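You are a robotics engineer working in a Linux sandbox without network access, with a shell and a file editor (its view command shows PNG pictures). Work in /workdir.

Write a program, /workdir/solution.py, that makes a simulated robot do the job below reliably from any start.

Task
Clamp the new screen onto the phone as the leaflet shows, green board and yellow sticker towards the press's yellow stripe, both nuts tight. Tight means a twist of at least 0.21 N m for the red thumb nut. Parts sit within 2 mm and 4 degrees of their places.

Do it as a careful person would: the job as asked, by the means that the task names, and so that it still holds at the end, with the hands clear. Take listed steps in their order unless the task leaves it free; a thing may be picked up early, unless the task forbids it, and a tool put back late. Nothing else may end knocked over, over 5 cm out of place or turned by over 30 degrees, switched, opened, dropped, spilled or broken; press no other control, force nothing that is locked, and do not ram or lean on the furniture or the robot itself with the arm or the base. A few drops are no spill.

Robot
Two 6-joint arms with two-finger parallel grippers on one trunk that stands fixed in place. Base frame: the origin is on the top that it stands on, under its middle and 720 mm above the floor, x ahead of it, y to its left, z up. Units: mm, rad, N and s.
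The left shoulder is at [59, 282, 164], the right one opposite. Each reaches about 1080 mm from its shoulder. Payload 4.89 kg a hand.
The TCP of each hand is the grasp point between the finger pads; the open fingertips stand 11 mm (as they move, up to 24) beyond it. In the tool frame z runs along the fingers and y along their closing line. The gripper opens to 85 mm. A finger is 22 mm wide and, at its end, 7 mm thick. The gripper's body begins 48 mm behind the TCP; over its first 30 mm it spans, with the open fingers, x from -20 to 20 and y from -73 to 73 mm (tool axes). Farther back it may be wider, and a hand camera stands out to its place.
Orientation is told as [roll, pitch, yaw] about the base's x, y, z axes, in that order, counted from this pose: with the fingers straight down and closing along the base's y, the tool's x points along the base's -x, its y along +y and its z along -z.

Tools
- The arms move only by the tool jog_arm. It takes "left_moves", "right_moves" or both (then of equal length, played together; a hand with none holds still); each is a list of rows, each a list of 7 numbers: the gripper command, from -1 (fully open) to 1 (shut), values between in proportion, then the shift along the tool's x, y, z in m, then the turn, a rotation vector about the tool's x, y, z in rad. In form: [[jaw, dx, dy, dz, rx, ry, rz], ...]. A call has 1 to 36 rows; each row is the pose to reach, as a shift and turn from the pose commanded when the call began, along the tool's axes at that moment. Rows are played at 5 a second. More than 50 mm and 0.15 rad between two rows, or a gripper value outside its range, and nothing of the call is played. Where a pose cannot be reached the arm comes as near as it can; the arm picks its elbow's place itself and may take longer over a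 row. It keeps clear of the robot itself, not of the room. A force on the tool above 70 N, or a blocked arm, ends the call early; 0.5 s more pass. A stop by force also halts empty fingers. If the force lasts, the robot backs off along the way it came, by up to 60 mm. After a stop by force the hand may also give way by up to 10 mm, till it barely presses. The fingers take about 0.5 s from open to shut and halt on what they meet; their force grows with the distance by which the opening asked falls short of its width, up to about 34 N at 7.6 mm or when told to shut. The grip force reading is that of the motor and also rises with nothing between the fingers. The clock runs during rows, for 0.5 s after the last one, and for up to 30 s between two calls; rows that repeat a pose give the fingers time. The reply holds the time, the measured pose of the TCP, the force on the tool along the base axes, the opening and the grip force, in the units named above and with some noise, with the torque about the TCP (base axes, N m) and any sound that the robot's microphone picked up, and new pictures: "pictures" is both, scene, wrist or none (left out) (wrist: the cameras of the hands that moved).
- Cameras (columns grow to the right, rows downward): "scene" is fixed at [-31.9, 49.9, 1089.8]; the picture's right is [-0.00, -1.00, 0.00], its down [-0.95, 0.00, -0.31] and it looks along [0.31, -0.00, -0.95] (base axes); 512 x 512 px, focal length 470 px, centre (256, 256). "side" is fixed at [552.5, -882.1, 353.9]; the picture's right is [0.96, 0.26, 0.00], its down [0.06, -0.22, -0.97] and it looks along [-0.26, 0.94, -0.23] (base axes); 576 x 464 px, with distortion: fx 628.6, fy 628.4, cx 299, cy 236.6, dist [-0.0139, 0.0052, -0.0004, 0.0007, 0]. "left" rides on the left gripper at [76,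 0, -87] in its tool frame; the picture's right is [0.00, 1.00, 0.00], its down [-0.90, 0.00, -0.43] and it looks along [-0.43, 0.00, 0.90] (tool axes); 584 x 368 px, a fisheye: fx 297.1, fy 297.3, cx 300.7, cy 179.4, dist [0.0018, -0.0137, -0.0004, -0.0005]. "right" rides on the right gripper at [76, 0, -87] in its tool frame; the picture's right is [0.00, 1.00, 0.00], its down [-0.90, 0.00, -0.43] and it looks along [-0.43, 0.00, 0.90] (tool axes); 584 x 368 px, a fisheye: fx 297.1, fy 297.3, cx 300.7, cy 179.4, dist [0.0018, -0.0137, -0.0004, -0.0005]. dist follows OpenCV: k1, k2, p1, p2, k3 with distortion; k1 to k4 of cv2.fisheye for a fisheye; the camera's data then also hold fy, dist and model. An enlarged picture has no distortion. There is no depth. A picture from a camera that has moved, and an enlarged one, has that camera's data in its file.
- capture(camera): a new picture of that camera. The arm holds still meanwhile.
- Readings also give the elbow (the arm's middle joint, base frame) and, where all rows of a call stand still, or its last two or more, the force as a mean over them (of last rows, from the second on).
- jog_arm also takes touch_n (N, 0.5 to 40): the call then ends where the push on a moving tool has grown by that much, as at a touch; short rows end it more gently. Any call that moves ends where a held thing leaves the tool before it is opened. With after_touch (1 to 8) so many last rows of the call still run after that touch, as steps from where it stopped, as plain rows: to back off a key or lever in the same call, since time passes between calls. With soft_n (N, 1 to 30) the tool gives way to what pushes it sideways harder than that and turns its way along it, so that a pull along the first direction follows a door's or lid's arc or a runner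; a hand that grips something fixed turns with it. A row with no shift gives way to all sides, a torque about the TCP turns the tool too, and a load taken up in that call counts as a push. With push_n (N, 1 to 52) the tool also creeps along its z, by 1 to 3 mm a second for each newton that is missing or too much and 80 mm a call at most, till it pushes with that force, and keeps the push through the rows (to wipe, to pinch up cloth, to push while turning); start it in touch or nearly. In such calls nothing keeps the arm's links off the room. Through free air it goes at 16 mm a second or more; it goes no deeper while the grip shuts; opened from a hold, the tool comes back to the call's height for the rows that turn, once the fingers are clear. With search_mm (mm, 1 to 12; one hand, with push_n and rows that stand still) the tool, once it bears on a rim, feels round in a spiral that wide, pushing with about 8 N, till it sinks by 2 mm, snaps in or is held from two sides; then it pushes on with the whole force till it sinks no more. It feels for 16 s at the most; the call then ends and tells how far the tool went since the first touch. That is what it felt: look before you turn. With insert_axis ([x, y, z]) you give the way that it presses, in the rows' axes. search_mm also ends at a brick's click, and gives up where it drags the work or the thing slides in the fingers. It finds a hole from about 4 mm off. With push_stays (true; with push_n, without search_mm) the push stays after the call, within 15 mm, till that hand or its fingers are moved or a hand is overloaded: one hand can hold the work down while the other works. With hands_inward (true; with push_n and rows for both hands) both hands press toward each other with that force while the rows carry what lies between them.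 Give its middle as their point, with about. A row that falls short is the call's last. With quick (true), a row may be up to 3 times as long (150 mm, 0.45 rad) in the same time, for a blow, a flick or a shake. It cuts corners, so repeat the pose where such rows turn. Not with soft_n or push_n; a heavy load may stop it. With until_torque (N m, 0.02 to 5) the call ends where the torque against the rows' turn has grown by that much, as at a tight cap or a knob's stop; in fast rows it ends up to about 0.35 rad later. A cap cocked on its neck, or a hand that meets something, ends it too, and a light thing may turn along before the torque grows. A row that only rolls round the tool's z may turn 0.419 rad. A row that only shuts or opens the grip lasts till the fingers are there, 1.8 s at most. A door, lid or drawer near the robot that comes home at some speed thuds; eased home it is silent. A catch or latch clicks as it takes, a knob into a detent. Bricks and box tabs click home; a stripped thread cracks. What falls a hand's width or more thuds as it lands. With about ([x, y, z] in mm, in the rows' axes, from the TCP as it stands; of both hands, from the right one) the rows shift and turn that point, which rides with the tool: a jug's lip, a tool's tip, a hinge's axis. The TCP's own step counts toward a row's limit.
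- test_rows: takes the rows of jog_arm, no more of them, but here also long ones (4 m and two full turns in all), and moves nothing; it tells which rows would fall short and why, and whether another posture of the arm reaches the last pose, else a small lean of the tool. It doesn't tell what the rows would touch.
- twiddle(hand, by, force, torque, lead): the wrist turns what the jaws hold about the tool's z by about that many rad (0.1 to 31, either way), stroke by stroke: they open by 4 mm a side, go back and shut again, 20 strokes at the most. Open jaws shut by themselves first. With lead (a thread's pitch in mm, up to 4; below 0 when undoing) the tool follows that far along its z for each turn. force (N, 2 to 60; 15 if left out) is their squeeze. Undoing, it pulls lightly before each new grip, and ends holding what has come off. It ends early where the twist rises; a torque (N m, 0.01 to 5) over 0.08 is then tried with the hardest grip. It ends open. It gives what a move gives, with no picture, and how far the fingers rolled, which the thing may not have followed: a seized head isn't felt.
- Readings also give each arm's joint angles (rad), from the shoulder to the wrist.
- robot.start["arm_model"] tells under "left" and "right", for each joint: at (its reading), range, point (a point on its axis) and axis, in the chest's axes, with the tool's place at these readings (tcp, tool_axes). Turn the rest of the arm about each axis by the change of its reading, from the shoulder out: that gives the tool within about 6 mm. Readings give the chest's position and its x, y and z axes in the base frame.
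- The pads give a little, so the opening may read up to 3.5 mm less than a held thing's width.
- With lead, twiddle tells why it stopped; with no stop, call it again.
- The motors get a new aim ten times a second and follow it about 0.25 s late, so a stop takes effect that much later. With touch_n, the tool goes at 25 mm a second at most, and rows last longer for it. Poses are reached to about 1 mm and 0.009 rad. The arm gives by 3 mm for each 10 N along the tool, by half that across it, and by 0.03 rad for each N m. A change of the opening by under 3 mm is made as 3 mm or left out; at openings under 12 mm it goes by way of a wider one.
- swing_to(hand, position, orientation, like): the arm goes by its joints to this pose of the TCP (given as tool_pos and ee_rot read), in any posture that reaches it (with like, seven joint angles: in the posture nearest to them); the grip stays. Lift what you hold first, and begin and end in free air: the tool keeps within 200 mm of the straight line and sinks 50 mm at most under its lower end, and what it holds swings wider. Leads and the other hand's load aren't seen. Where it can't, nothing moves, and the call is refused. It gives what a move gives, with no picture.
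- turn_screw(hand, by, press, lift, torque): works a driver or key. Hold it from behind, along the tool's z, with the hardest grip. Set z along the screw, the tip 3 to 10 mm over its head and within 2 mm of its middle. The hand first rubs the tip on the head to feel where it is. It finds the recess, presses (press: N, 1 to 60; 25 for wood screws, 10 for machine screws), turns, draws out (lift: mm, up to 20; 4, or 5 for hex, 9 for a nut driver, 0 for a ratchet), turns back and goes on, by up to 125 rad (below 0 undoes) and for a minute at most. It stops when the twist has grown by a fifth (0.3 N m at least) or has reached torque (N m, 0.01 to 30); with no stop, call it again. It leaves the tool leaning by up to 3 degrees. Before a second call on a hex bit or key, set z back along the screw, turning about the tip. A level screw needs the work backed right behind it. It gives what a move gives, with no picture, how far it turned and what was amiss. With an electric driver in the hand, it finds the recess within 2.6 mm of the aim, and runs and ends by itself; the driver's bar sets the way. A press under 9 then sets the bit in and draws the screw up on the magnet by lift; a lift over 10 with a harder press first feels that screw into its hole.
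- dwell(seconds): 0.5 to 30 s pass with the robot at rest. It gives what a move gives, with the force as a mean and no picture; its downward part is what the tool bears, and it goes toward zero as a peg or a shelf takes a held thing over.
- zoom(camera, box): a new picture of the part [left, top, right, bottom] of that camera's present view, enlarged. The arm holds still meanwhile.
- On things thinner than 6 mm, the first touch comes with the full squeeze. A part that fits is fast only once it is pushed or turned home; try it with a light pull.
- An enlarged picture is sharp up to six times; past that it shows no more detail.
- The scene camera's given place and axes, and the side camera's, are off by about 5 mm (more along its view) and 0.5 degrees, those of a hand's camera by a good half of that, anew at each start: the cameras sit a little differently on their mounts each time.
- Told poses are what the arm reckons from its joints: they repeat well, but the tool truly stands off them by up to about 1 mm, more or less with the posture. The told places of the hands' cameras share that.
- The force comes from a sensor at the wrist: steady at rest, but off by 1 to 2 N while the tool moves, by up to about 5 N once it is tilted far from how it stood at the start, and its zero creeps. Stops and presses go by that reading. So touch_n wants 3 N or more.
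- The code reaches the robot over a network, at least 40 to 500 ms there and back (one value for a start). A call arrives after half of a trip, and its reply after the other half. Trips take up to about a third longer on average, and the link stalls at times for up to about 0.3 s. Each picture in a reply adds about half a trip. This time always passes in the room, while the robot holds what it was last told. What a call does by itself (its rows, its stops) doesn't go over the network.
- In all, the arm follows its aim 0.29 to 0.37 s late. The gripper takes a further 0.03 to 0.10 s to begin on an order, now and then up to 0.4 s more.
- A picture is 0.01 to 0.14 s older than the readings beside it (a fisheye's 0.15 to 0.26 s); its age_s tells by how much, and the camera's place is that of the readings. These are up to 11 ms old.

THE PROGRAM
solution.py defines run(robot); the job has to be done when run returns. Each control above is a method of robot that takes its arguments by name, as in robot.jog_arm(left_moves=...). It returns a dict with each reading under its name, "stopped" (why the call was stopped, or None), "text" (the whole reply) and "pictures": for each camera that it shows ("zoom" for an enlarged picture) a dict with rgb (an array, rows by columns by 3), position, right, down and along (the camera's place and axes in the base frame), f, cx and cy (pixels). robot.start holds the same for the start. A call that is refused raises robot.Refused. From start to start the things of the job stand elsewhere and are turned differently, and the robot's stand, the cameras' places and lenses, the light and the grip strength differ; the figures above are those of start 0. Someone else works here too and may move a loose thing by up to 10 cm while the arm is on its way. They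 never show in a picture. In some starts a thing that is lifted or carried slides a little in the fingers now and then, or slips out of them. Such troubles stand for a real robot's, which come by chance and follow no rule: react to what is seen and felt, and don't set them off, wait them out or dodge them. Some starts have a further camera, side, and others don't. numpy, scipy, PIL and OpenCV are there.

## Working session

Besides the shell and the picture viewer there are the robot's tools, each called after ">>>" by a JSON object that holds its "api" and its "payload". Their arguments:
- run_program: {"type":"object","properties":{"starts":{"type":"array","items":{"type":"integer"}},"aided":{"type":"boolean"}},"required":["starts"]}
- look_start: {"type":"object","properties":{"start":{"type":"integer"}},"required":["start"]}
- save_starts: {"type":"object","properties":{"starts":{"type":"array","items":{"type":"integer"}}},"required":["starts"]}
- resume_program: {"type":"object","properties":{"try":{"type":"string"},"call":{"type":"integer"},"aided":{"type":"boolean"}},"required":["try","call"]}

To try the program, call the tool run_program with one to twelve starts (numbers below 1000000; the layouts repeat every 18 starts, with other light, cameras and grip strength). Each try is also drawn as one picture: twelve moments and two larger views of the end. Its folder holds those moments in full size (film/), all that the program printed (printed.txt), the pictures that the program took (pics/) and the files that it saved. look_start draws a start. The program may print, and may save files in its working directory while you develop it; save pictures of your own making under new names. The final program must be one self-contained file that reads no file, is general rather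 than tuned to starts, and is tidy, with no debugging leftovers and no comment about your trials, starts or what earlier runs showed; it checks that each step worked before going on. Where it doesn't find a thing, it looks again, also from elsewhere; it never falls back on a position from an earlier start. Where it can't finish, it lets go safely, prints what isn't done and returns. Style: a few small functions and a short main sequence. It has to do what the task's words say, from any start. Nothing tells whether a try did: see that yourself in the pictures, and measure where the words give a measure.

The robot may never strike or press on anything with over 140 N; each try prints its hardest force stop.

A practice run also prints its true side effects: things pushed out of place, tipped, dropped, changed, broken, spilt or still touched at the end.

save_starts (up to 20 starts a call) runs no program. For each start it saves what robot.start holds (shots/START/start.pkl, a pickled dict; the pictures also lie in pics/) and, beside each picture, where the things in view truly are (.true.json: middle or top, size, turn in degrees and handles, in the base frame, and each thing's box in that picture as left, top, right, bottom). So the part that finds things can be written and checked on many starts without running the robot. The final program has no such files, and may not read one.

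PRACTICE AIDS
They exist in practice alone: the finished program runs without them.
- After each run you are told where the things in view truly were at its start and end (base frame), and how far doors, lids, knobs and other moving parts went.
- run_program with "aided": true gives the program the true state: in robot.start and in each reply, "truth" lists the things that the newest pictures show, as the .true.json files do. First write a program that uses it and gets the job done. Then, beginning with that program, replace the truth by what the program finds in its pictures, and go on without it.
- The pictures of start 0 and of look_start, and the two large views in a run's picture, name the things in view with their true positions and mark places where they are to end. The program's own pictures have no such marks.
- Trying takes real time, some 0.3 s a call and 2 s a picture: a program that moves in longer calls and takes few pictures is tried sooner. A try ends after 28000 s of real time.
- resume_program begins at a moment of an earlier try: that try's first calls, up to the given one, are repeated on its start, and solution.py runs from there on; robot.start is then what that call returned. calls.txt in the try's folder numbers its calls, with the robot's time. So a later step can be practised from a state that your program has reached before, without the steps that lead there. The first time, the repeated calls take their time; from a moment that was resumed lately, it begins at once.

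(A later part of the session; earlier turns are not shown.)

```bash
cd /workdir && cat build.sh ex.sh && wc -l src/* && cat src/d_job.py
```

```text
cd /workdir; cat src/a_models.py src/b_vision.py src/c_arm.py src/d_job.py > solution.py; python3 -c "import solution"
cd /workdir; cat src/a_models.py src/b_vision.py src/c_arm.py src/d_job.py exp/h.py $(for e in "$@"; do echo exp/$e.py; done) > solution.py; python3 -c "import solution"
  107 src/a_models.py
  189 src/b_vision.py
  137 src/c_arm.py
  648 src/d_job.py
 1081 total


# ---------------------------------------------------------------- the job

TRIES = 8  # how often a step is tried
HOVER = 135.0  # TCP height from which things are looked at; what is held then clears the studs
HIGH = 370.0  # TCP height that clears the leaflets
LYING = (8, 8, 1, 0.02, 0.02, 0.15)  # how well a spotted thing's pose is known
HELD = (3, 1, 2, 0.01, 0.08, 0.02)  # how a thing may shift in the fingers
SEATED = (1, 1, 3, 0.03, 0.03, 0.03)  # how a thing may lie off its seat
THREADED = (1, 1, 1, 0.003, 0.003, 0.01)  # how a nut may stand on its stud
SUPPORT = 0.45  # the share of a thing's outlines that a picture must bear out
OFF_CENTRE = 33.0  # the fingers pass between the brackets if they grip within this of the middle
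BESIDE = pose(0, -95, HOVER)  # where, in the press's frame, a carried thing is turned and waits
NUDGES = [(0, 0), (0, 0), (1, 0), (-1, 0), (0, 1), (0, -1), (1, 1), (1, -1), (-1, 1), (-1, -1)]  # if it sticks
STEEP = 0.36  # a thing that leans sideways by more leaves no room for a finger at its foot
SHOVE = 130.0  # far enough to push a thing past the brackets and a stud
FLAT = np.pi / 4  # the angle from one flat of a nut to the next
STROKE = 3.5 * FLAT  # the wrist turns a nut from this twist to its opposite
SNUG = (0.8, 0.3)  # how far above their seats the first nut and the second are left until both are on
TIGHT = 0.35  # N m that a nut is tightened to
HOLDING = 0.2  # N m that a tight nut withstands the other way

# How a thing may lie that has fallen onto or against another: height, roll and pitch.
STACKED = [(0, 0, 0), (14, 0, 0), (34, 0, 0), (48, 0, 0)]
LEANING = [(z, way * roll, way * pitch) for way in (1, -1) for z, roll, pitch in (
    (8, 0.28, 0), (20, 0.75, 0), (38, 0.3, 0), (8, 0, 0.13), (25, 0, 0.4), (52, 0, 0.4))]


def outline(thing, place, margin=0.0):
    length, width = thing.length + 2 * margin, thing.width + 2 * margin
    return moved(place, slab(length, width, 6 if thing.ways else width / 2, [0, thing.height]))


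def alike(thing, seen, other):
    """Of the poses in which a symmetrical thing looks as seen, the one nearest to other."""
    turn = numbers(inv(seen) @ other)[5]
    if thing.ways:
        turn = round(turn * thing.ways / (2 * np.pi)) * 2 * np.pi / thing.ways
    return seen @ pose(yaw=turn)


def flat(place):
    x, y, _, _, _, yaw = numbers(place)
    return pose(x, y, yaw=yaw)


def apart(one, other):
    return norm(one[:2, 3] - other[:2, 3])


def could_lie(thing, place):
    return -5 < outline(thing, place)[:, 2].min() < 52 and tilt(place) < (1.1 if thing.ways else 0.2)


def grip_height(thing, roll=0.0):
    """The TCP's height above a thing's underside: the fingers cover 5 mm of its side, if the mat lets them."""
    return fingertips(thing.width) + max(min(0.2 * thing.height, thing.height - 5), 10 * abs(roll) - 1)


def standing_proud(thing, off):
    """How much higher than it should a thing stands that lies so far off its seat."""
    return outline(thing, off)[:, 2].max() - thing.height if thing.ways else off[2, 3] - THREAD * (thing is NUT)


def rim_above(z):
    """How far the brackets or studs that take a part stand above its seat at this height."""
    return (BRACKET_TOP if z < BRACKET_TOP else STUD_TOP) - z


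def fmt(m):  # DBG
    n = numbers(m)  # DBG
    return f"[{n[0]:.2f} {n[1]:.2f} {n[2]:.2f} | {np.degrees(n[3]):.2f} {np.degrees(n[4]):.2f} {np.degrees(n[5]):.2f}]"  # DBG


def TRUTH(reply):  # DBG
    t = reply.get("truth") or []  # DBG
    TRUTH.p = ([e["yaw"] for e in t if e["name"] == "gold pressure bar"] or [getattr(TRUTH, "p", 0)])[0]  # DBG
    return [int((e["yaw"] - TRUTH.p) % 360) for e in sorted(t, key=lambda e: e["centre"][1]) if "red thumb" in e["name"] and e["centre"][2] > 50]  # DBG


class Job:
    def __init__(self, robot):
        self.robot = robot
        self.arms = [Arm(robot, side) for side in ("left", "right")]
        self.arm = self.arms[1]
        self.press = pose(260, 0, 0)
        self.placed = []  # (thing, its seat in the press's frame)
        self.thing = self.held = None  # what the working hand holds, and its pose in that hand
        self.overviews = []
        self.emptied = []  # places that things have left since the overviews were taken
        self.to_tall = None
        self.mishaps = 0  # how often the present step has gone wrong

    # ---- getting about

    def go(self, goal, arm=None):
        """Travel to a pose; where the arm falls short on the way, it goes round by the press."""
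        arm, hub = arm or self.arm, self.press @ BESIDE
        for stops in ([goal], [arm.from_polar(*arm.polar(hub)[:3]), goal]):
            if all(arm.play(arm.route(stop, hub)) for stop in stops):
                return
            if arm.reply["stopped"]:
                break
        raise Trouble(f"the {arm.side} arm {arm.reply['stopped'] or 'could not get through'}")

    def rise(self):
        """Lift the hand straight up to the height that it travels at."""
        arm = self.arm
        arm.move(raised(arm.aim, max(HOVER - arm.aim[2, 3], 0)), 25)

    def park(self, arm):
        """Fold an arm back behind its shoulder, where the other arm can reach past it."""
        self.go(arm.from_polar(540, arm.outward * 2.5, HIGH), arm)

    def use(self, arm):
        """Bring this arm out over the middle of the bench, and the other one away."""
        if arm is not self.arm:
            self.park(self.arm)
            self.arm = arm
            self.go(arm.from_polar(*arm.polar(self.press)[:2], HIGH))

    def survey(self):
        """Two wide pictures of the bench from the working arm, looking out and looking back."""
        arm, views = self.arm, []
        for x, yaw in ((350, 0), (250, -arm.outward * 0.9 * np.pi)):
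            self.go(pose(x, arm.outward * (120 - self.mishaps % 3 * 30), HIGH, yaw=yaw))
            views.append(arm.look())
        return views

    def scene(self):
        return View(self.robot.capture(camera="scene")["pictures"]["scene"])

    # ---- the press

    def start(self):
        """Survey the bench, and measure the press and each hand camera's mount."""
        for arm in self.arms:
            self.use(arm)
            for self.mishaps in range(3):
                views = self.survey()
                if self.spot_press(views) and self.calibrate(views):
                    break
            else:
                raise Trouble("the press could not be measured")
            self.overviews += views
        taken = self.taken_up()
        paint(taken, moved(self.press, slab(PLATE.length + 30, PLATE.width + 30, 0, [0])), 0)
        tall = cv2.morphologyEx(taken, cv2.MORPH_OPEN, np.ones((37, 37)))
        self.to_tall = distance_to(cv2.dilate(tall, np.ones((15, 15))) & taken)

    def taken_up(self):
        """A mask of the bench where no overview shows bare mat."""
        return (sum(view.colours(0)["mat"] for view in self.overviews) == 0).astype(np.uint8)

    def spot_press(self, views):
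        """Place the press roughly, by its plate or else by the top of the stack on it. False if unseen."""
        thing, seat = ([(PLATE, np.eye(4))] + [entry for entry in self.placed if entry[0].ways])[-1]
        for tried in (views, [self.scene()]):
            found = [fit([view], thing, guess, (8, 8, 4, 0.01, 0.01, 0.1), 8)[:2]
                     for view in tried for _, guess in spot(view, thing, seat[2, 3])]
            print("  spot press", [(fmt(p), float(round(s, 2))) for p, s in found])  # DBG
            place, support = max(found, key=lambda hit: hit[1], default=(None, 0))
            if support > SUPPORT:
                self.press = flat(alike(thing, place, self.press @ seat) @ inv(seat))
                return True
        return False

    def calibrate(self, earlier):
        """Fit the press and the camera's mount together, to views from four sides."""
        arm, press, views = self.arm, self.press, []
        stands = [press @ pose(x, 0, HOVER, yaw=yaw)
                  for x, yaw in ((-15, 0), (15, np.pi), (50, np.pi / 2), (-50, -np.pi / 2))]
        for stand in sorted(stands, key=lambda place: arm.polar(place)[5]):
            if abs(arm.polar(stand)[5]) < 2.95:
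                self.go(stand)
                views.append(arm.look(outline(PLATE, press)))
                press, support, change = fit(views, EMPTY_PRESS, press, (8, 8, 0.01, 0.004, 0.004, 0.1), 12,
                                             camera_spread=(3, 3, 6, 0.006, 0.006, 0.006))
                print("cal", arm.side, fmt(press), round(support, 2), fmt(arm.mount @ change))  # DBG
                if support < 0.6:
                    return False
                press[2, 3], arm.mount = 0, arm.mount @ change
                for view in views + earlier:
                    view.camera = view.camera @ change
        self.press = flat(press)
        return True

    def covers(self):
        """The solids that may hide the press from the hand camera."""
        things = [(thing, self.press @ seat) for thing, seat in self.placed]
        if self.thing:
            things.append((self.thing, self.arm.pose @ self.held))
        return self.arm.fingers() + [outline(*entry) for entry in things]

    def backdrop(self, thing):
        """The solids against which a thing shows no outline."""
        return [moved(self.press, face.points) for face in brackets()] if thing is SCREEN else []

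    def on_press(self, points):
        return (abs(moved(inv(self.press), points)[..., :2]) < [PLATE.length / 2, PLATE.width / 2]).all(-1).any()

    def fit_press(self, view, shift):
        """The press's pose in a picture, if it lies within shift (mm) of where it was."""
        press, support, _ = fit([view.behind(self.covers())], EMPTY_PRESS, self.press,
                                (shift / 2, shift / 2, 0.4, 0.002, 0.002, shift / 200), shift + 1)
        print("  press", fmt(inv(self.press) @ press), round(support, 2))  # DBG
        return press if support > 0.6 else None

    def measure_press(self, stand):
        """Measure the press from this hand pose in its own frame, following it if it has moved."""
        for attempt in range(4):
            self.go(self.press @ stand)
            view = self.arm.look(outline(PLATE, self.press))
            press = self.fit_press(view, 10 if attempt else 5)
            if press is not None:
                shift, self.press = apart(press, self.press), flat(press)
                if shift < 3:
                    return view
            elif attempt:
                self.spot_press(self.survey())
        raise Trouble("the press could not be measured")

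    # ---- picking a part up

    def sightings(self, thing):
        """Places where the thing may lie, each with its picture; then new pictures are taken."""
        yield from self.spotted(thing, self.overviews)
        self.overviews, self.emptied = [], []
        for arm in sorted(self.arms, key=lambda arm: arm is not self.arm):
            self.use(arm)
            views = self.survey()
            self.overviews += views
            yield from self.spotted(thing, views)
        yield from self.spotted(thing, [self.scene()])

    def spotted(self, thing, views):
        found = [(score, place, view) for view in views for score, place in spot(view, thing)]
        tried, least = list(self.emptied), 0.25 if thing.ways else 0.4
        for score, place, view in sorted(found, key=lambda hit: -hit[0]):
            if score > least and self.loose(thing, place) and all(apart(place, other) > 25 for other in tried):
                tried.append(place)
                least = max(least, 0.6 * score)
                print("  sighting", fmt(place), round(score, 2))  # DBG
                yield place, view

    def loose(self, thing, place):
        """Whether a sighting can be of a loose part, not of a fitted one or of something big."""
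        fitted = any(other is thing and apart(place, self.press @ seat) < 24 for other, seat in self.placed)
        middle = place[:3, 3]
        return at(self.to_tall, middle)[0] > 8 and not fitted and (self.mishaps or not self.on_press(middle))

    def locate(self, view, thing, near):
        """The thing's pose in a picture, about there, or None. After a mishap it need not lie flat."""
        guesses = [near]
        slides = (0, 15, -15) if thing is BAR else (0,)  # its end may lie outside the picture
        for z, roll, pitch in (STACKED + LEANING * (thing.ways > 0)) if self.mishaps else [(near[2, 3], 0, 0)]:
            guesses += [guess @ pose(x, roll=roll, pitch=pitch) for _, guess in spot(view, thing, z) for x in slides
                        if apart(guess, near) < 160 and self.loose(thing, guess)]
        fits = [fit([view], thing, guess, LYING, reach)[:2] for guess in guesses for reach in (3, 8)]
        fits = [(support - tilt(seen) / 5 - abs(seen[2, 3]) / 300 - apart(seen, near) / 500, seen, support) for seen, support in fits
                if support > SUPPORT + tilt(seen) / 8 and self.loose(thing, seen) and could_lie(thing, seen)]
        print("  hover", self.arm.side, [(fmt(p), float(round(s, 2))) for _, p, s in sorted(fits, key=lambda hit: -hit[0])[:3]])  # DBG
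        return alike(thing, max(fits, key=lambda hit: hit[0])[1], near) if fits else None

    def grips(self, arm, thing, place, view):
        """(cost, hand pose) of each way to grip the thing, those with most room about them first."""
        others = cv2.morphologyEx(1 - view.colours(0)["mat"], cv2.MORPH_OPEN, np.ones((2, 2)))
        eye, own = view.camera[:3, 3], outline(thing, place, margin=3)
        paint(others, eye + (own - eye) * eye[2] / (eye[2] - own[:, 2:]), 0)
        to_any = distance_to(others)
        studs = moved(self.press, np.array([[x, 0, 0] for x in STUDS]))[:, :2]
        ranked = []
        for shift in (0, 15, -15, 30, -30, 48, -48) if thing.ways else (0,):
            for yaw in np.arange(0, 2 * np.pi, np.pi if thing.ways else np.pi / 12):
                grip = place @ pose(shift, 0, grip_height(thing, numbers(place)[3]), yaw=yaw)
                fingers = moved(grip, slab(22, thing.width + 28, 0, [0]))
                body = moved(grip, np.array([[0, 66, 0], [0, -66, 0], [-85, 0, 0]]))
                twist = arm.polar(grip)[5]
                cost = (abs(shift) / 3 + 20 * (abs(shift) > OFF_CENTRE) + abs(twist) + 2 * abs(twist - arm.twist)
                        + 3 * (5 - at(to_any, fingers)).clip(0).sum()
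                        + 30 * (self.on_press(fingers) and place[2, 3] < PLATE.height - 3)
                        + 0.5 * (35 - at(self.to_tall, body)).clip(0).sum()
< truncated lines 292-349 >
...= flat(place) @ pose(yaw=np.pi * (place[:2, 0] @ (place - self.press)[:2, 3] < 0))
        start = way @ pose(-thing.length / 2 - 18, 0, max(place[2, 3] - 2, 1.5) + fingertips(0))
        start = pose(*thing.height * place[:2, 2]) @ start @ pose(yaw=np.pi / 2)
        start = min(start, start @ pose(yaw=np.pi), key=lambda hand: abs(arm.polar(hand)[5]))
        arm.opening = 0
        self.go(raised(start, HOVER - start[2, 3]))
        if not arm.move(start, 5, touch_n=4):
            arm.move(raised(arm.aim, 2))
        print("  hook", fmt(inv(start) @ arm.pose), arm.read("contact_force"))  # DBG
        arm.move(pose(*SHOVE * way[:2, 0]) @ arm.aim, 6, touch_n=11)
        print("  pulled", fmt(inv(start) @ arm.pose), arm.read("contact_force"))  # DBG
        shift = (arm.aim - start)[:2, 3]
        self.rise()
        return pose(*0.9 * shift) @ flat(place)

    def pick(self, thing):
        """Find the thing, grip it and lift it."""
        for sighting, view in self.sightings(thing):
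            found = self.approach(thing, sighting, view)
            if found:
                break
        else:
            raise Trouble(f"the {thing.name} was not found")
        arm, (place, grip) = self.arm, found
        self.emptied += [sighting, place]
        if arm.move(grip @ pose(z=20)):
            arm.move(grip, 4, touch_n=6)
        if arm.aim[2, 3] > grip[2, 3] + 1.5:
            if self.mishaps and thing.ways:
                self.rise()
                self.shove(thing, place)
            raise Trouble(f"the fingers met something beside the {thing.name}")
        arm.jaws(0)
        print("  grip", fmt(inv(arm.pose) @ place), arm.read("gripper_width"), arm.read("grip_force"), arm.read("contact_force"))  # DBG
        if not arm.holds(thing.width):
            arm.jaws(thing.width + 14)
            raise Trouble(f"the fingers missed the {thing.name}")
        self.thing, self.held = thing, inv(arm.pose) @ place
        if not thing.ways:
            self.held = alike(thing, self.held, np.eye(4))
        self.in_hand()
        away = 25 * grip[:2, 3] / norm(grip[:2, 3]) * (norm(grip[:2, 3]) < 150)  # from the camera's post
        low = raised(arm.aim, 22)
        arm.play(line(arm.aim, low, 12) + line(low, pose(*away) @ low))
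        self.rise()

    # ---- carrying a part and putting it in

    def in_hand(self):
        """Measure the held thing's pose in the hand anew. Returns the picture."""
        arm, thing = self.arm, self.thing
        if not arm.holds(thing.width):
            raise Trouble(f"the {thing.name} is not in the fingers")
        view = arm.look(outline(thing, arm.pose @ self.held))
        clear = view.behind(self.backdrop(thing))
        pivot = pose(z=-fingertips(thing.width) + 2)
        slides = [pivot @ pose(x, 0, z, 0, pitch) @ inv(pivot)
                  for pitch in (0, 0.15, -0.15, 0.35, -0.35) for x, z in ((0, 0), (4, 0), (-4, 0), (0, -3))]
        best, most = None, 0.0
        for slide in slides:
            seen, support, _ = fit([clear], thing, arm.pose @ slide @ self.held, HELD, 2 + thing.length / 50,
                                   squeeze=0.05 if "pad" in thing.name else 1e-6)
            if support > most + 0.03:
                best, most = seen, support
            if most > 0.7:
                break
        if most < SUPPORT:
            raise Trouble(f"the {thing.name} does not show in the fingers as it should")
        self.held = alike(thing, inv(arm.pose) @ best, self.held)
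        print("  in hand", fmt(self.held), round(most, 2), arm.read("gripper_width"), "" if slide is slides[0] else "multi")  # DBG
        return view

    def easier_way(self, seat):
        """The held thing's seat, turned the way that suits the wrist if it fits both ways round."""
        def effort(way):
            twist = self.arm.polar(self.press @ way @ inv(self.held))[5]
            return abs(twist - self.arm.twist) + 10 * (abs(twist) > 2.6)

        return min(seat, seat @ pose(yaw=np.pi), key=effort) if self.thing.ways == 2 else seat

    def put(self, seat):
        """Lower the held thing onto its seat; it stays in the fingers."""
        arm, thing = self.arm, self.thing
        seat, z = self.easier_way(seat), seat[2, 3]
        rim, depth = rim_above(z), THREAD * (thing is NUT)
        self.measure_press(BESIDE @ flat(seat @ inv(self.held)))
        self.check_hold()
        arm.move(self.press @ seat @ pose(z=HOVER - z + self.held[2, 3]) @ inv(self.held))
        for nudge in NUDGES:
            arm.move(self.press @ seat @ pose(z=rim + 6) @ inv(self.held), 15)
            view = self.check_hold()
            if not thing.ways:
                view = arm.look(outline(PLATE, self.press))
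            press = None if thing is BAR else self.fit_press(view, 1.5)
            place = (self.press if press is None else press) @ seat
            arm.move(place @ pose(*nudge, rim + 2) @ inv(self.held))
            free = arm.move(place @ pose(*nudge, depth - 1) @ inv(self.held), 1.5, touch_n=8 if thing.ways else 4)
            self.in_hand()
            off = inv(place) @ arm.pose @ self.held
            print("  down", free, fmt(off), arm.read("contact_force"), arm.read("torque"))  # DBG
            if standing_proud(thing, off) < min(rim - 2, 3.5 if thing.ways else 6):
                return
            arm.move(raised(arm.aim, rim + 6 - off[2, 3]), 8)
        raise Trouble(f"the {thing.name} did not go into its place")

    def check_hold(self):
        """Measure the hold, which has to leave the hand clear of brackets and studs."""
        view = self.in_hand()
        if abs(self.held[0, 3]) > OFF_CENTRE or tilt(self.held) > 0.2:
            raise Trouble(f"the {self.thing.name} needs a better grip")
        return view

    def release(self):
        self.arm.jaws(self.thing.width + 12)
        self.thing = self.held = None
        self.rise()

    def lay_down(self):
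        """Lower what the hand holds onto a bare part of the mat, which also sets it level."""
        arm, thing = self.arm, self.thing
        room = distance_to(self.taken_up())
        spine = np.linspace(-1, 1, 5)[:, None] * [(thing.length - thing.width) / 2, 0, 0]
        hold = inv(flat(self.held))
        places = [pose(x, y, yaw=yaw) for x in range(150, 430, 20) for y in range(-200, 300, 20)
                  for yaw in np.arange(4) * np.pi / 2 + numbers(self.press)[5]]
        places.sort(key=lambda place: apart(place, arm.aim) / 30 + abs(arm.polar(place @ hold)[5])
                    - min(at(room, moved(place, spine)).min() - thing.width / 2, 25))
        for place in places[:20]:
            goal = raised(place @ hold, fingertips(thing.width))
            if self.can_reach(goal):
                self.go(raised(goal, HOVER - goal[2, 3]))
                arm.move(goal, 5, touch_n=10)
                print("  laid", fmt(arm.pose), arm.read("contact_force"))  # DBG
                if arm.aim[2, 3] < max(goal[2, 3], -self.held[2, 3]) + 5:
                    break
                self.rise()

    def let_go(self):
        """Leave the hand empty and above everything."""
        arm = self.arm
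        if self.thing and arm.read("gripper_width") > 2:
            self.rise()
            self.lay_down()
            self.release()
        self.thing = self.held = None
        if arm.opening == 0:
            arm.jaws(NUT.width)
        self.rise()

    def seen_on(self, thing, seat):
        """Look at a thing in the press. Returns how it lies off its seat, or None if it is not there."""
        arm = self.arm
        guesses = [seat @ pose(z=z) for z in (0, 3, 6, 9)] + [seat @ pose(yaw=np.pi)] * (thing.ways == 1)
        stand = pose(z=HOVER) @ flat(inv(self.press) @ arm.aim)
        for shift in ((-15, 0), (0, 25), (0, -25)):
            self.measure_press(stand @ pose(*shift))
            view = arm.look(outline(thing, self.press @ seat)).behind(arm.fingers() + self.backdrop(thing))
            seen, support = max((fit([view], thing, self.press @ guess, SEATED, 2)[:2] for guess in guesses),
                                key=lambda hit: hit[1])
            off = alike(thing, inv(self.press @ seat) @ seen, np.eye(4))
            print("  seated", fmt(off), round(support, 2))  # DBG
            if support > SUPPORT + 0.12 and norm(off[:2, 3]) < 2.5 and abs(numbers(off)[5]) < 0.07:
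                return off
        return None

    def in_place(self, thing, seat):
        off = self.seen_on(thing, seat)
        return off is not None and standing_proud(thing, off) < min(rim_above(seat[2, 3]) - 1, 6)

    def fell_in(self, thing, seat):
        """Whether the thing lies in its place although the step went wrong."""
        with suppress(Trouble):
            self.go(self.press @ pose(z=HOVER) @ flat(seat))
            return self.in_place(thing, seat)
        return False

    def install(self, thing, x, z):
        """One step of the leaflet, tried again after a mishap."""
        seat = pose(x, 0, z, yaw=np.pi * (x < 0))
        for self.mishaps in range(TRIES):
            try:
                self.pick(thing)
                self.put(seat)
                self.release()
                if self.in_place(thing, seat):
                    break
                raise Trouble(f"the {thing.name} does not lie in its place")
            except Trouble as trouble:
                print(f"Mishap: {trouble}.")
                print("  TROUBLE", trouble, self.arm.reply["stopped"])  # DBG
                self.let_go()
                if self.fell_in(thing, seat):
                    break
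                self.overviews = []
        else:
            raise Trouble(f"the {thing.name} could not be fitted")
        self.placed.append((thing, seat))
        if thing is NUT:
            self.run_down(seat, SNUG[x < 0])

    # ---- the nuts

    def reach_nut(self, seat):
        """Lower the open fingers about a nut on its stud. Returns its height above its seat."""
        self.arm.opening = NUT.width + 12
        self.rise()
        self.go(self.press @ pose(z=HOVER) @ flat(seat) @ pose(-15))
        for _ in range(3):
            off = self.seen_on(NUT, seat)
            if off is not None and self.arm.move(self.press @ seat @ pose(z=off[2, 3] + grip_height(NUT)), 5, touch_n=8):
                return off[2, 3]
            self.rise()
        raise Trouble("the fingers did not get about a nut")

    def wind_up(self, seat, gap):
        """Roll the open hand back for a stroke and centre it on the nut. Returns the nut's height."""
        arm = self.arm
        for _ in range(3):
            arm.roll(STROKE)
            guess = pose(*arm.aim[:2, 3], seat[2, 3] + gap)
            view = arm.look(outline(NUT, guess)).behind(arm.fingers())
            seen, support = max((fit([view], NUT, guess, THREADED, reach)[:2] for reach in (2, 4)),
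                                key=lambda hit: hit[1])
            print("  nut", fmt(inv(self.press @ seat) @ seen), round(support, 2), round(gap, 2))  # DBG
            if support > SUPPORT:
                arm.move(pose(*seen[:3, 3] + [0, 0, grip_height(NUT)], yaw=numbers(arm.aim)[5]))
                return seen[2, 3] - seat[2, 3]
            gap = self.reach_nut(seat)
        raise Trouble("a nut does not show between the fingers")

    def run_down(self, seat, snug):
        """Spin a nut down its stud until it nearly bears. Counting its flats is finer than looking."""
        arm, gap = self.arm, THREAD
        self.reach_nut(seat)
        for _ in range(16):
            seen = self.wind_up(seat, gap)
            gap = np.clip(gap, seen - 1, seen + 1)
            turn = min(round((gap - snug) / PITCH * 8) * FLAT, 2 * STROKE)
            if turn <= 0:
                return
            arm.jaws(0)
            free = arm.roll(STROKE - turn, PITCH, until_torque=0.25)
            print("  stroke", free, round(turn, 2), arm.read("contact_force"), arm.read("torque"), TRUTH(arm.reply))  # DBG
            gap -= (STROKE - arm.twist) / (2 * np.pi) * PITCH
            arm.jaws(NUT.width + 12)
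        raise Trouble("a nut does not run down its stud")

    def twist_nut(self, rest, torque, most):
        """Roll the gripped nut in small steps, by so much at most. True once it resists with this torque.

        A torque below zero is one that undoes. rest is a reply taken with the fingers open.
        """
        arm, way = self.arm, np.sign(torque)
        force, (*_, zero) = (np.array(rest[f"{arm.side}_{name}"]) for name in ("contact_force", "torque"))
        end = np.clip(arm.twist - way * most, -2.95, 2.95)
        log = []  # DBG
        while (felt := way * (arm.read("torque")[2] - zero)) < abs(torque):
            turn = -way * (0.1 if way > 0 and felt < 0.15 else 0.04)
            if way * (arm.twist + turn - end) < 0:
                print("   twist", torque, "no", " ".join(log), TRUTH(arm.reply))  # DBG
                return False
            shift = 0.08 * (arm.read("contact_force") - force - [0, 0, 3]).clip(-4, 4)  # no pull, no side force
            arm.play([pose(*shift) @ arm.aim @ pose(z=PITCH * turn / (2 * np.pi), yaw=turn)] * 2)
            log.append(f"{(arm.read('torque')[2] - zero) * 100:.0f}" + "~" * int(norm(arm.read('contact_force') - force - [0, 0, 3]) > 6))  # DBG
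        print("   twist", torque, "yes", " ".join(log), TRUTH(arm.reply))  # DBG
        return True

    def turn_nut(self, seat):
        """Tighten a nut by up to half a turn. True if it was down already and resists both ways."""
        arm = self.arm
        gap = self.wind_up(seat, self.reach_nut(seat))
        rest = self.robot.dwell(seconds=0.5)
        print("  turn", seat[0, 3], round(gap, 2), TRUTH(rest))  # DBG
        arm.jaws(0)
        arm.move(raised(arm.aim, -1.5))
        tight = self.twist_nut(rest, TIGHT, np.pi)
        if tight:
            tight = STROKE - arm.twist < 1.2
            tight &= self.twist_nut(rest, -HOLDING, 0.4)
            tight &= self.twist_nut(rest, TIGHT, 0.9)
        arm.jaws(NUT.width + 12)
        return tight and gap < 1.5

    def tighten(self):
        """Bring the nuts up by turns until neither gives any more."""
        firm = 0
        for _, seat in self.placed[:-3:-1] * 14:
            firm = firm + 1 if self.turn_nut(seat) else 0
            if firm == 4:
                return
        raise Trouble("the nuts did not get tight")


def run(robot):
    job = Job(robot)
    try:
        job.start()
        for thing, x, z in STEPS:
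            print("=====", thing.name, job.arm.reply["time"])  # DBG
            job.install(thing, x, z)
        job.tighten()
        print("Done: the screen is clamped and both nuts are tight.")
    except (Trouble, robot.Refused) as trouble:
        left = [f"fit the {thing.name}" for thing, _, _ in STEPS[len(job.placed):]] + ["tighten the nuts"]
        print(f"Stopped: {trouble}. Not done: {', '.join(left)}.")
    with suppress(Trouble, robot.Refused):
        job.let_go()
        job.park(job.arm)
```

```bash
cd /workdir && cat src/c_arm.py && cat exp/h.py && cat exp/n.py && cat exp/v.py
```

```text
# ---------------------------------------------------------------- moving

TOOL_AXES = np.array([-1.0, 1.0, -1.0])  # the tool's axes, as signs of the hand frame's
WRIST_OFFSET = 138.0  # how far the TCP lies beside the plane that an arm swings in
JOINT_STEPS = np.array([0.5, 0.5, 0.5, 0.002, 0.002, 0.005])  # the miss that the motors' steps explain
OPEN = 85.0


def fingertips(opening):
    """How far the fingertips stand beyond the TCP."""
    return np.interp(opening, [22, 30, 44, 58, 72, 85], [24.5, 24.1, 22.2, 19.8, 16.0, 11.2])


def line(start, goal, step=40.0):
    """Poses along a straight line, one for each row."""
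    shift = goal[:3, 3] - start[:3, 3]
    turn = Rotation.from_matrix(start[:3, :3].T @ goal[:3, :3]).as_rotvec()
    poses = []
    for part in np.linspace(0, 1, int(max(norm(shift) / step, norm(turn) / 0.12)) + 2)[1:]:
        poses.append(pose(*start[:3, 3] + part * shift))
        poses[-1][:3, :3] = start[:3, :3] @ Rotation.from_rotvec(part * turn).as_matrix()
    return poses


class Arm:
    """One arm, with its gripper and hand camera."""

    def __init__(self, robot, side):
        self.robot, self.side, self.reply = robot, side, robot.start
        self.outward = 1 if side == "left" else -1
        self.base = np.array(robot.start["arm_model"][side]["point"][0][:2])
        self.lens = robot.start["pictures"][side]
        self.mount = inv(self.pose) @ camera_pose(self.lens)
        self.aim, self.opening = self.pose, OPEN

    def read(self, name):
        return np.array(self.reply[f"{self.side}_{name}"])

    @property
    def pose(self):
        return pose(*self.read("tool_pos"), *self.read("ee_rot"))

    @property
    def twist(self):
        return self.polar(self.aim)[5]

    def rows(self, poses):
        rows, last = [], np.zeros(3)
        for target in poses:
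            step = inv(self.aim) @ target
            turn = Rotation.from_matrix(step[:3, :3]).as_rotvec()
            last = min(turn, turn * (1 - 2 * np.pi / (norm(turn) + 1e-9)), key=lambda t: norm(t - last))
            rows.append(np.r_[1 - 2 * self.opening / OPEN, step[:3, 3] * TOOL_AXES / 1000, last * TOOL_AXES].tolist())
        return {f"{self.side}_moves": rows}

    def reaches(self, poses):
        some = poses[::-(len(poses) // 30 + 1)][::-1]
        return "every row is in reach" in self.robot.test_rows(**self.rows(some))["text"]

    def play(self, poses, **options):
        """Run through the poses. False if the arm was stopped or fell short."""
        for first in range(0, len(poses), 24):
            chunk = poses[first:first + 24]
            self.reply = self.robot.jog_arm(**self.rows(chunk), **options)
            miss = numbers(inv(chunk[-1]) @ self.pose)
            if self.reply["stopped"] or norm(miss[:3]) > 4 or norm(miss[3:]) > 0.04:
                self.aim = self.pose
                return False
            # Rows count from the commanded pose, which is not told: it is reckoned from the misses.
            self.aim = chunk[-1] @ pose(*miss - 0.75 * miss.clip(-JOINT_STEPS, JOINT_STEPS))
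        return True

    def move(self, goal, step=40.0, **options):
        return self.play(line(self.aim, goal, step) + [goal], **options)

    def roll(self, twist, lead=0.0, **options):
        """Roll the hand about its own axis to this twist, following a thread of that lead."""
        by = twist - self.twist
        turns = [*np.linspace(0, by, int(abs(by) / 0.4) + 2)[1:], by]
        return self.play([self.aim @ pose(z=lead * turn / (2 * np.pi), yaw=turn) for turn in turns], **options)

    def jaws(self, opening):
        self.opening = min(opening, OPEN)
        self.play([self.aim] * 3)

    def holds(self, width):
        return -5 < self.read("gripper_width") - width < 3

    def polar(self, place):
        """Distance and bearing from the arm's base, height, tilt, and the last joint's twist."""
        x, y, z, roll, pitch, yaw = numbers(place) - [*self.base, 0, 0, 0, 0]
        distance, bearing = np.hypot(x, y), np.arctan2(y, x)
        return np.array([distance, bearing, z, roll, pitch, wrap(yaw - self.heading(distance, bearing))])

    def heading(self, distance, bearing):
        return bearing + self.outward * np.arcsin(min(WRIST_OFFSET / distance, 1))

    def from_polar(self, distance, bearing, z, roll=0.0, pitch=0.0, twist=0.0):
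        x, y = self.base + distance * np.array([np.cos(bearing), np.sin(bearing)])
        return pose(x, y, z, roll, pitch, twist + self.heading(distance, bearing))

    def route(self, goal, hub):
        """Poses that lead up, round the arm's base and down. Wide turns are made over the hub."""
        start, end, middle = self.polar(self.aim), self.polar(goal), self.polar(hub)
        twist = start[5].clip(-2.75, 2.75)
        stops = [start, np.r_[start[:5], twist], end.copy(), end]
        if abs(end[5] - twist) > 0.6:
            stops[2:2] = [np.r_[middle[:5], twist], np.r_[middle[:5], end[5]]]
        for stop in stops[1:-1]:
            stop[2] = max(start[2], end[2])
        poses = []
        for a, b in zip(stops, stops[1:]):
            span = abs(b - a)
            length = norm([span[0], span[1] * max(a[0], b[0]), span[2]])
            count = int(max(length / 32, (span[3:].sum() + 1.5 * span[1] + span[0] / 400) / 0.13) + 0.98)
            poses += [self.from_polar(*a + (b - a) * k / count) for k in range(1, count + 1)]
            poses += poses[-1:] * (count > 0)
        return poses + [goal]

    def look(self, points=None):
        """A picture from the hand camera, enlarged on these points if any are given."""
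        camera = self.pose @ self.mount
        if points is None:
            return View(self.robot.capture(camera=self.side)["pictures"][self.side], camera)
        pixels = View(self.lens, camera).project(points)
        size = np.array(self.lens["rgb"].shape[1::-1])
        low, high = (pixels.min(0) - 18).clip(0, size - 60), (pixels.max(0) + 18).clip(60, size)
        box = [int(edge) for edge in (*low, *high)]
        return View(self.robot.zoom(camera=self.side, box=box)["pictures"]["zoom"], camera)

    def fingers(self):
        """The two fingers as convex solids in the base frame."""
        gap = self.read("gripper_width") / 2
        return [moved(self.pose, np.r_[slab(22, 7, 0, [2 - fingertips(2 * gap)], 0, side * (gap + 3.5)),
                                       slab(26, 14, 0, [-4], 0, side * (gap + 7)),
                                       slab(36, 50, 0, [25, 45], 0, side * (gap + 20))]) for side in (1, -1)]


# ---- practice harness
import pickle, os, builtins


def print(*a, **k):
    with open("log.txt", "a") as f:
        builtins.print(*a, file=f)
    if str(a[0]).startswith(("Done", "Stopped", "Mishap", "!")):
        builtins.print(*a)


KNOWN = {"hardest press of base, trunk or arm so far", "stops so far", "stopped", "text", "time", "pictures", "truth", "fingers rolled", "strokes", "zoom", "capture", "taken", "enlarged"}


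class Counting:
    def __init__(self, robot, count=0):
        self._robot, self.count = robot, count
        self.start, self.Refused = robot.start, robot.Refused

    def __getattr__(self, name):
        def call(**kw):
            self.count += 1
            reply = getattr(self._robot, name)(**kw)
            if reply.get("stopped") and "asked" not in reply["stopped"]:
                print("  STOP", self.count, name, reply["stopped"])
            for key in reply:
                if name not in ("zoom", "capture", "test_rows") and key not in KNOWN and not key.startswith(("left_", "right_", "chest", "left joints", "right joints")):
                    print("  KEY", self.count, name, key, str(reply[key])[:200])
            return reply
        return call


def save(job, name):
    robot = job.robot
    job.robot = job.arms[0].robot = job.arms[1].robot = None
    views = job.overviews
    job.overviews = [(v.data, v.camera) for v in views]
    state = dict(job.__dict__); state["arms"] = [a.__dict__ for a in job.arms]; state["arm"] = job.arms.index(job.arm)
    state["placed"] = [(t.name, s) for t, s in job.placed]; state["thing"] = job.thing and job.thing.name
    pickle.dump((robot.count, state), open(f"state_{name}.pkl", "wb"))
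    job.overviews = views
    job.robot = job.arms[0].robot = job.arms[1].robot = robot
    print("saved", name, "at call", robot.count)


def load(robot, path):
    count, state = pickle.load(open(path, "rb"))
    robot = Counting(robot, count)
    job = Job.__new__(Job); job.mishaps = 0; job.__dict__.update(state); job.robot = robot
    things = {t.name: t for t, _, _ in STEPS}
    job.arms = []
    for d in state["arms"]:
        a = Arm.__new__(Arm); a.__dict__.update(d); a.robot = robot; job.arms.append(a)
    job.arm = job.arms[state["arm"]]
    job.overviews = [View(*v) for v in state["overviews"]]
    job.placed = [(things[n], s) for n, s in state["placed"]]; job.thing = things.get(state["thing"])
    return job


_install, _tighten, _run = Job.install, Job.tighten, run


def install(self, *a, **k):
    save(self, len(self.placed))
    return _install(self, *a, **k)


def tighten(self, *a, **k):
    save(self, len(self.placed))
    return _tighten(self, *a, **k)


Job.install, Job.tighten = install, tighten


def find_state(robot):
    import glob
    for f in sorted(glob.glob("/workdir/runs/*/state_*.pkl"), reverse=True):
        c, st = pickle.load(open(f, "rb"))
        r = st["arms"][st["arm"]]["reply"]
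        if abs(r["time"] - robot.start["time"]) < 6 and all(norm(np.subtract(r[k + "_tool_pos"], robot.start[k + "_tool_pos"])) < 3 for k in ("left", "right")):
            print("state", f, c); return f


def carry_on(job, upto=10):
    try:
        for thing, x, z in STEPS[len(job.placed):upto]:
            print("=====", thing.name, job.arm.reply["time"])
            job.install(thing, x, z)
        if upto > 9:
            job.tighten()
        print("Done")
    except Trouble as t:
        print("Stopped", t)


def run(robot):
    if robot.start["time"] > 1:
        job = load(robot, find_state(robot))
        carry_on(job, globals().get("UPTO", 10))
        job.let_go(); job.park(job.arm)
    else:
        _run(Counting(robot))


def load_at(robot, path, side):
    job = load(robot, path)
    for a in job.arms:
        a.reply = robot.start; a.aim = a.pose; a.opening = float(a.read("gripper_width"))
    job.arm = job.arms[side == "right"]
    return job


CUM = {}


def track(reply):
    a = TRUTH(reply)
    if len(a) == 2:
        for k in (0, 1):
            if k in CUM:
                CUM[k] += (CUM[k, 0] - a[k] + 180) % 360 - 180
            else:
                CUM[k] = (2070, 1935)[k]
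            CUM[k, 0] = a[k]


_play = Arm.play


def play(self, poses, **options):
    ok = _play(self, poses, **options)
    track(self.reply)
    return ok


Arm.play = play
cum = lambda: f"(-{CUM[0]} +{CUM[1]})"
SEAT = lambda k: pose(STUDS[1 - k], 0, 57, yaw=np.pi * (k == 0))


def spin(job, k, deg):
    """Fast turning of nut k (0 is -, 1 is +), forward if deg > 0."""
    arm, seat, left = job.arm, SEAT(k), np.radians(deg)
    job.reach_nut(seat)
    gap = 7.5 - CUM[k] / 288
    while abs(left) > 0.05:
        job.wind_up(seat, 7.5 - CUM[k] / 288)
        by = np.clip(left, -2 * STROKE, 2 * STROKE)
        if by < 0:
            arm.roll(STROKE + by)
        arm.jaws(0)
        for _ in range(2):
            arm.roll(arm.twist - by / 2, PITCH)
        arm.jaws(42)
        left -= by
    print("X spin", "-+"[k], deg, cum())


def feel(job, k, most, torque=0.45, back=0):
    """Slow turning with a log of angle:torque."""
    arm, seat = job.arm, SEAT(k)
    gap = job.wind_up(seat, job.reach_nut(seat))
    way = np.sign(most)
    if way < 0:
        arm.roll(0)
    rest = job.robot.dwell(seconds=0.5)
    force, zero = np.array(rest[f"{arm.side}_contact_force"]), rest[f"{arm.side}_torque"][2]
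    arm.jaws(0); arm.move(raised(arm.aim, -1.5))
    for way, most, torque in [(way, abs(most), torque)] + [(-way, back, 0.6)] * (back > 0):
        log, c0, felt = [], CUM[k], 0
        while felt < torque and way * (CUM[k] - c0) < most and abs(arm.twist - 0.1 * way) < 2.95:
            turn = -way * (0.1 if felt < 0.15 and most > 20 else 0.03)
            shift = 0.08 * (arm.read("contact_force") - force - [0, 0, 3]).clip(-4, 4)
            arm.play([pose(*shift) @ arm.aim @ pose(z=PITCH * turn / (2 * np.pi), yaw=turn)] * 2)
            felt = way * (arm.read("torque")[2] - zero)
            log.append((CUM[k], felt, norm(arm.read('contact_force') - force - [0, 0, 3]) > 6))
        keep = log[:-6][::max(1, len(log) // 10)] + log[-6:]
        print("X feel", "-+"[k], "fwd" if way > 0 else "rev", f"gap {gap:.2f}", " ".join(f"{c % 1000}:{f * 100:.0f}" + "~" * int(n) for c, f, n in keep), cum())
    arm.jaws(42)


def stack(job):
    t = job.arm.reply["truth"]
    print("X stack", [(e["name"].split()[-1], e["foot_top_z"], e["tilt"]) for e in t if 10 < e["centre"][2] < 80 and apart(pose(*e["centre"]), job.press) < 100])


def tighten(job):
    track(job.arm.reply)
    experiment(job)


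Job.tighten = tighten


def experiment(job):
    spin(job, 1, 2070 - CUM[1])
    feel(job, 0, 45, back=3)
    feel(job, 1, 150, back=4)
    feel(job, 0, 150, back=4)
    feel(job, 1, 100, back=4)
    feel(job, 0, 100, back=4)
    feel(job, 1, 100, 0.6, back=4)
    feel(job, 0, 100, 0.6, back=4); stack(job)
```

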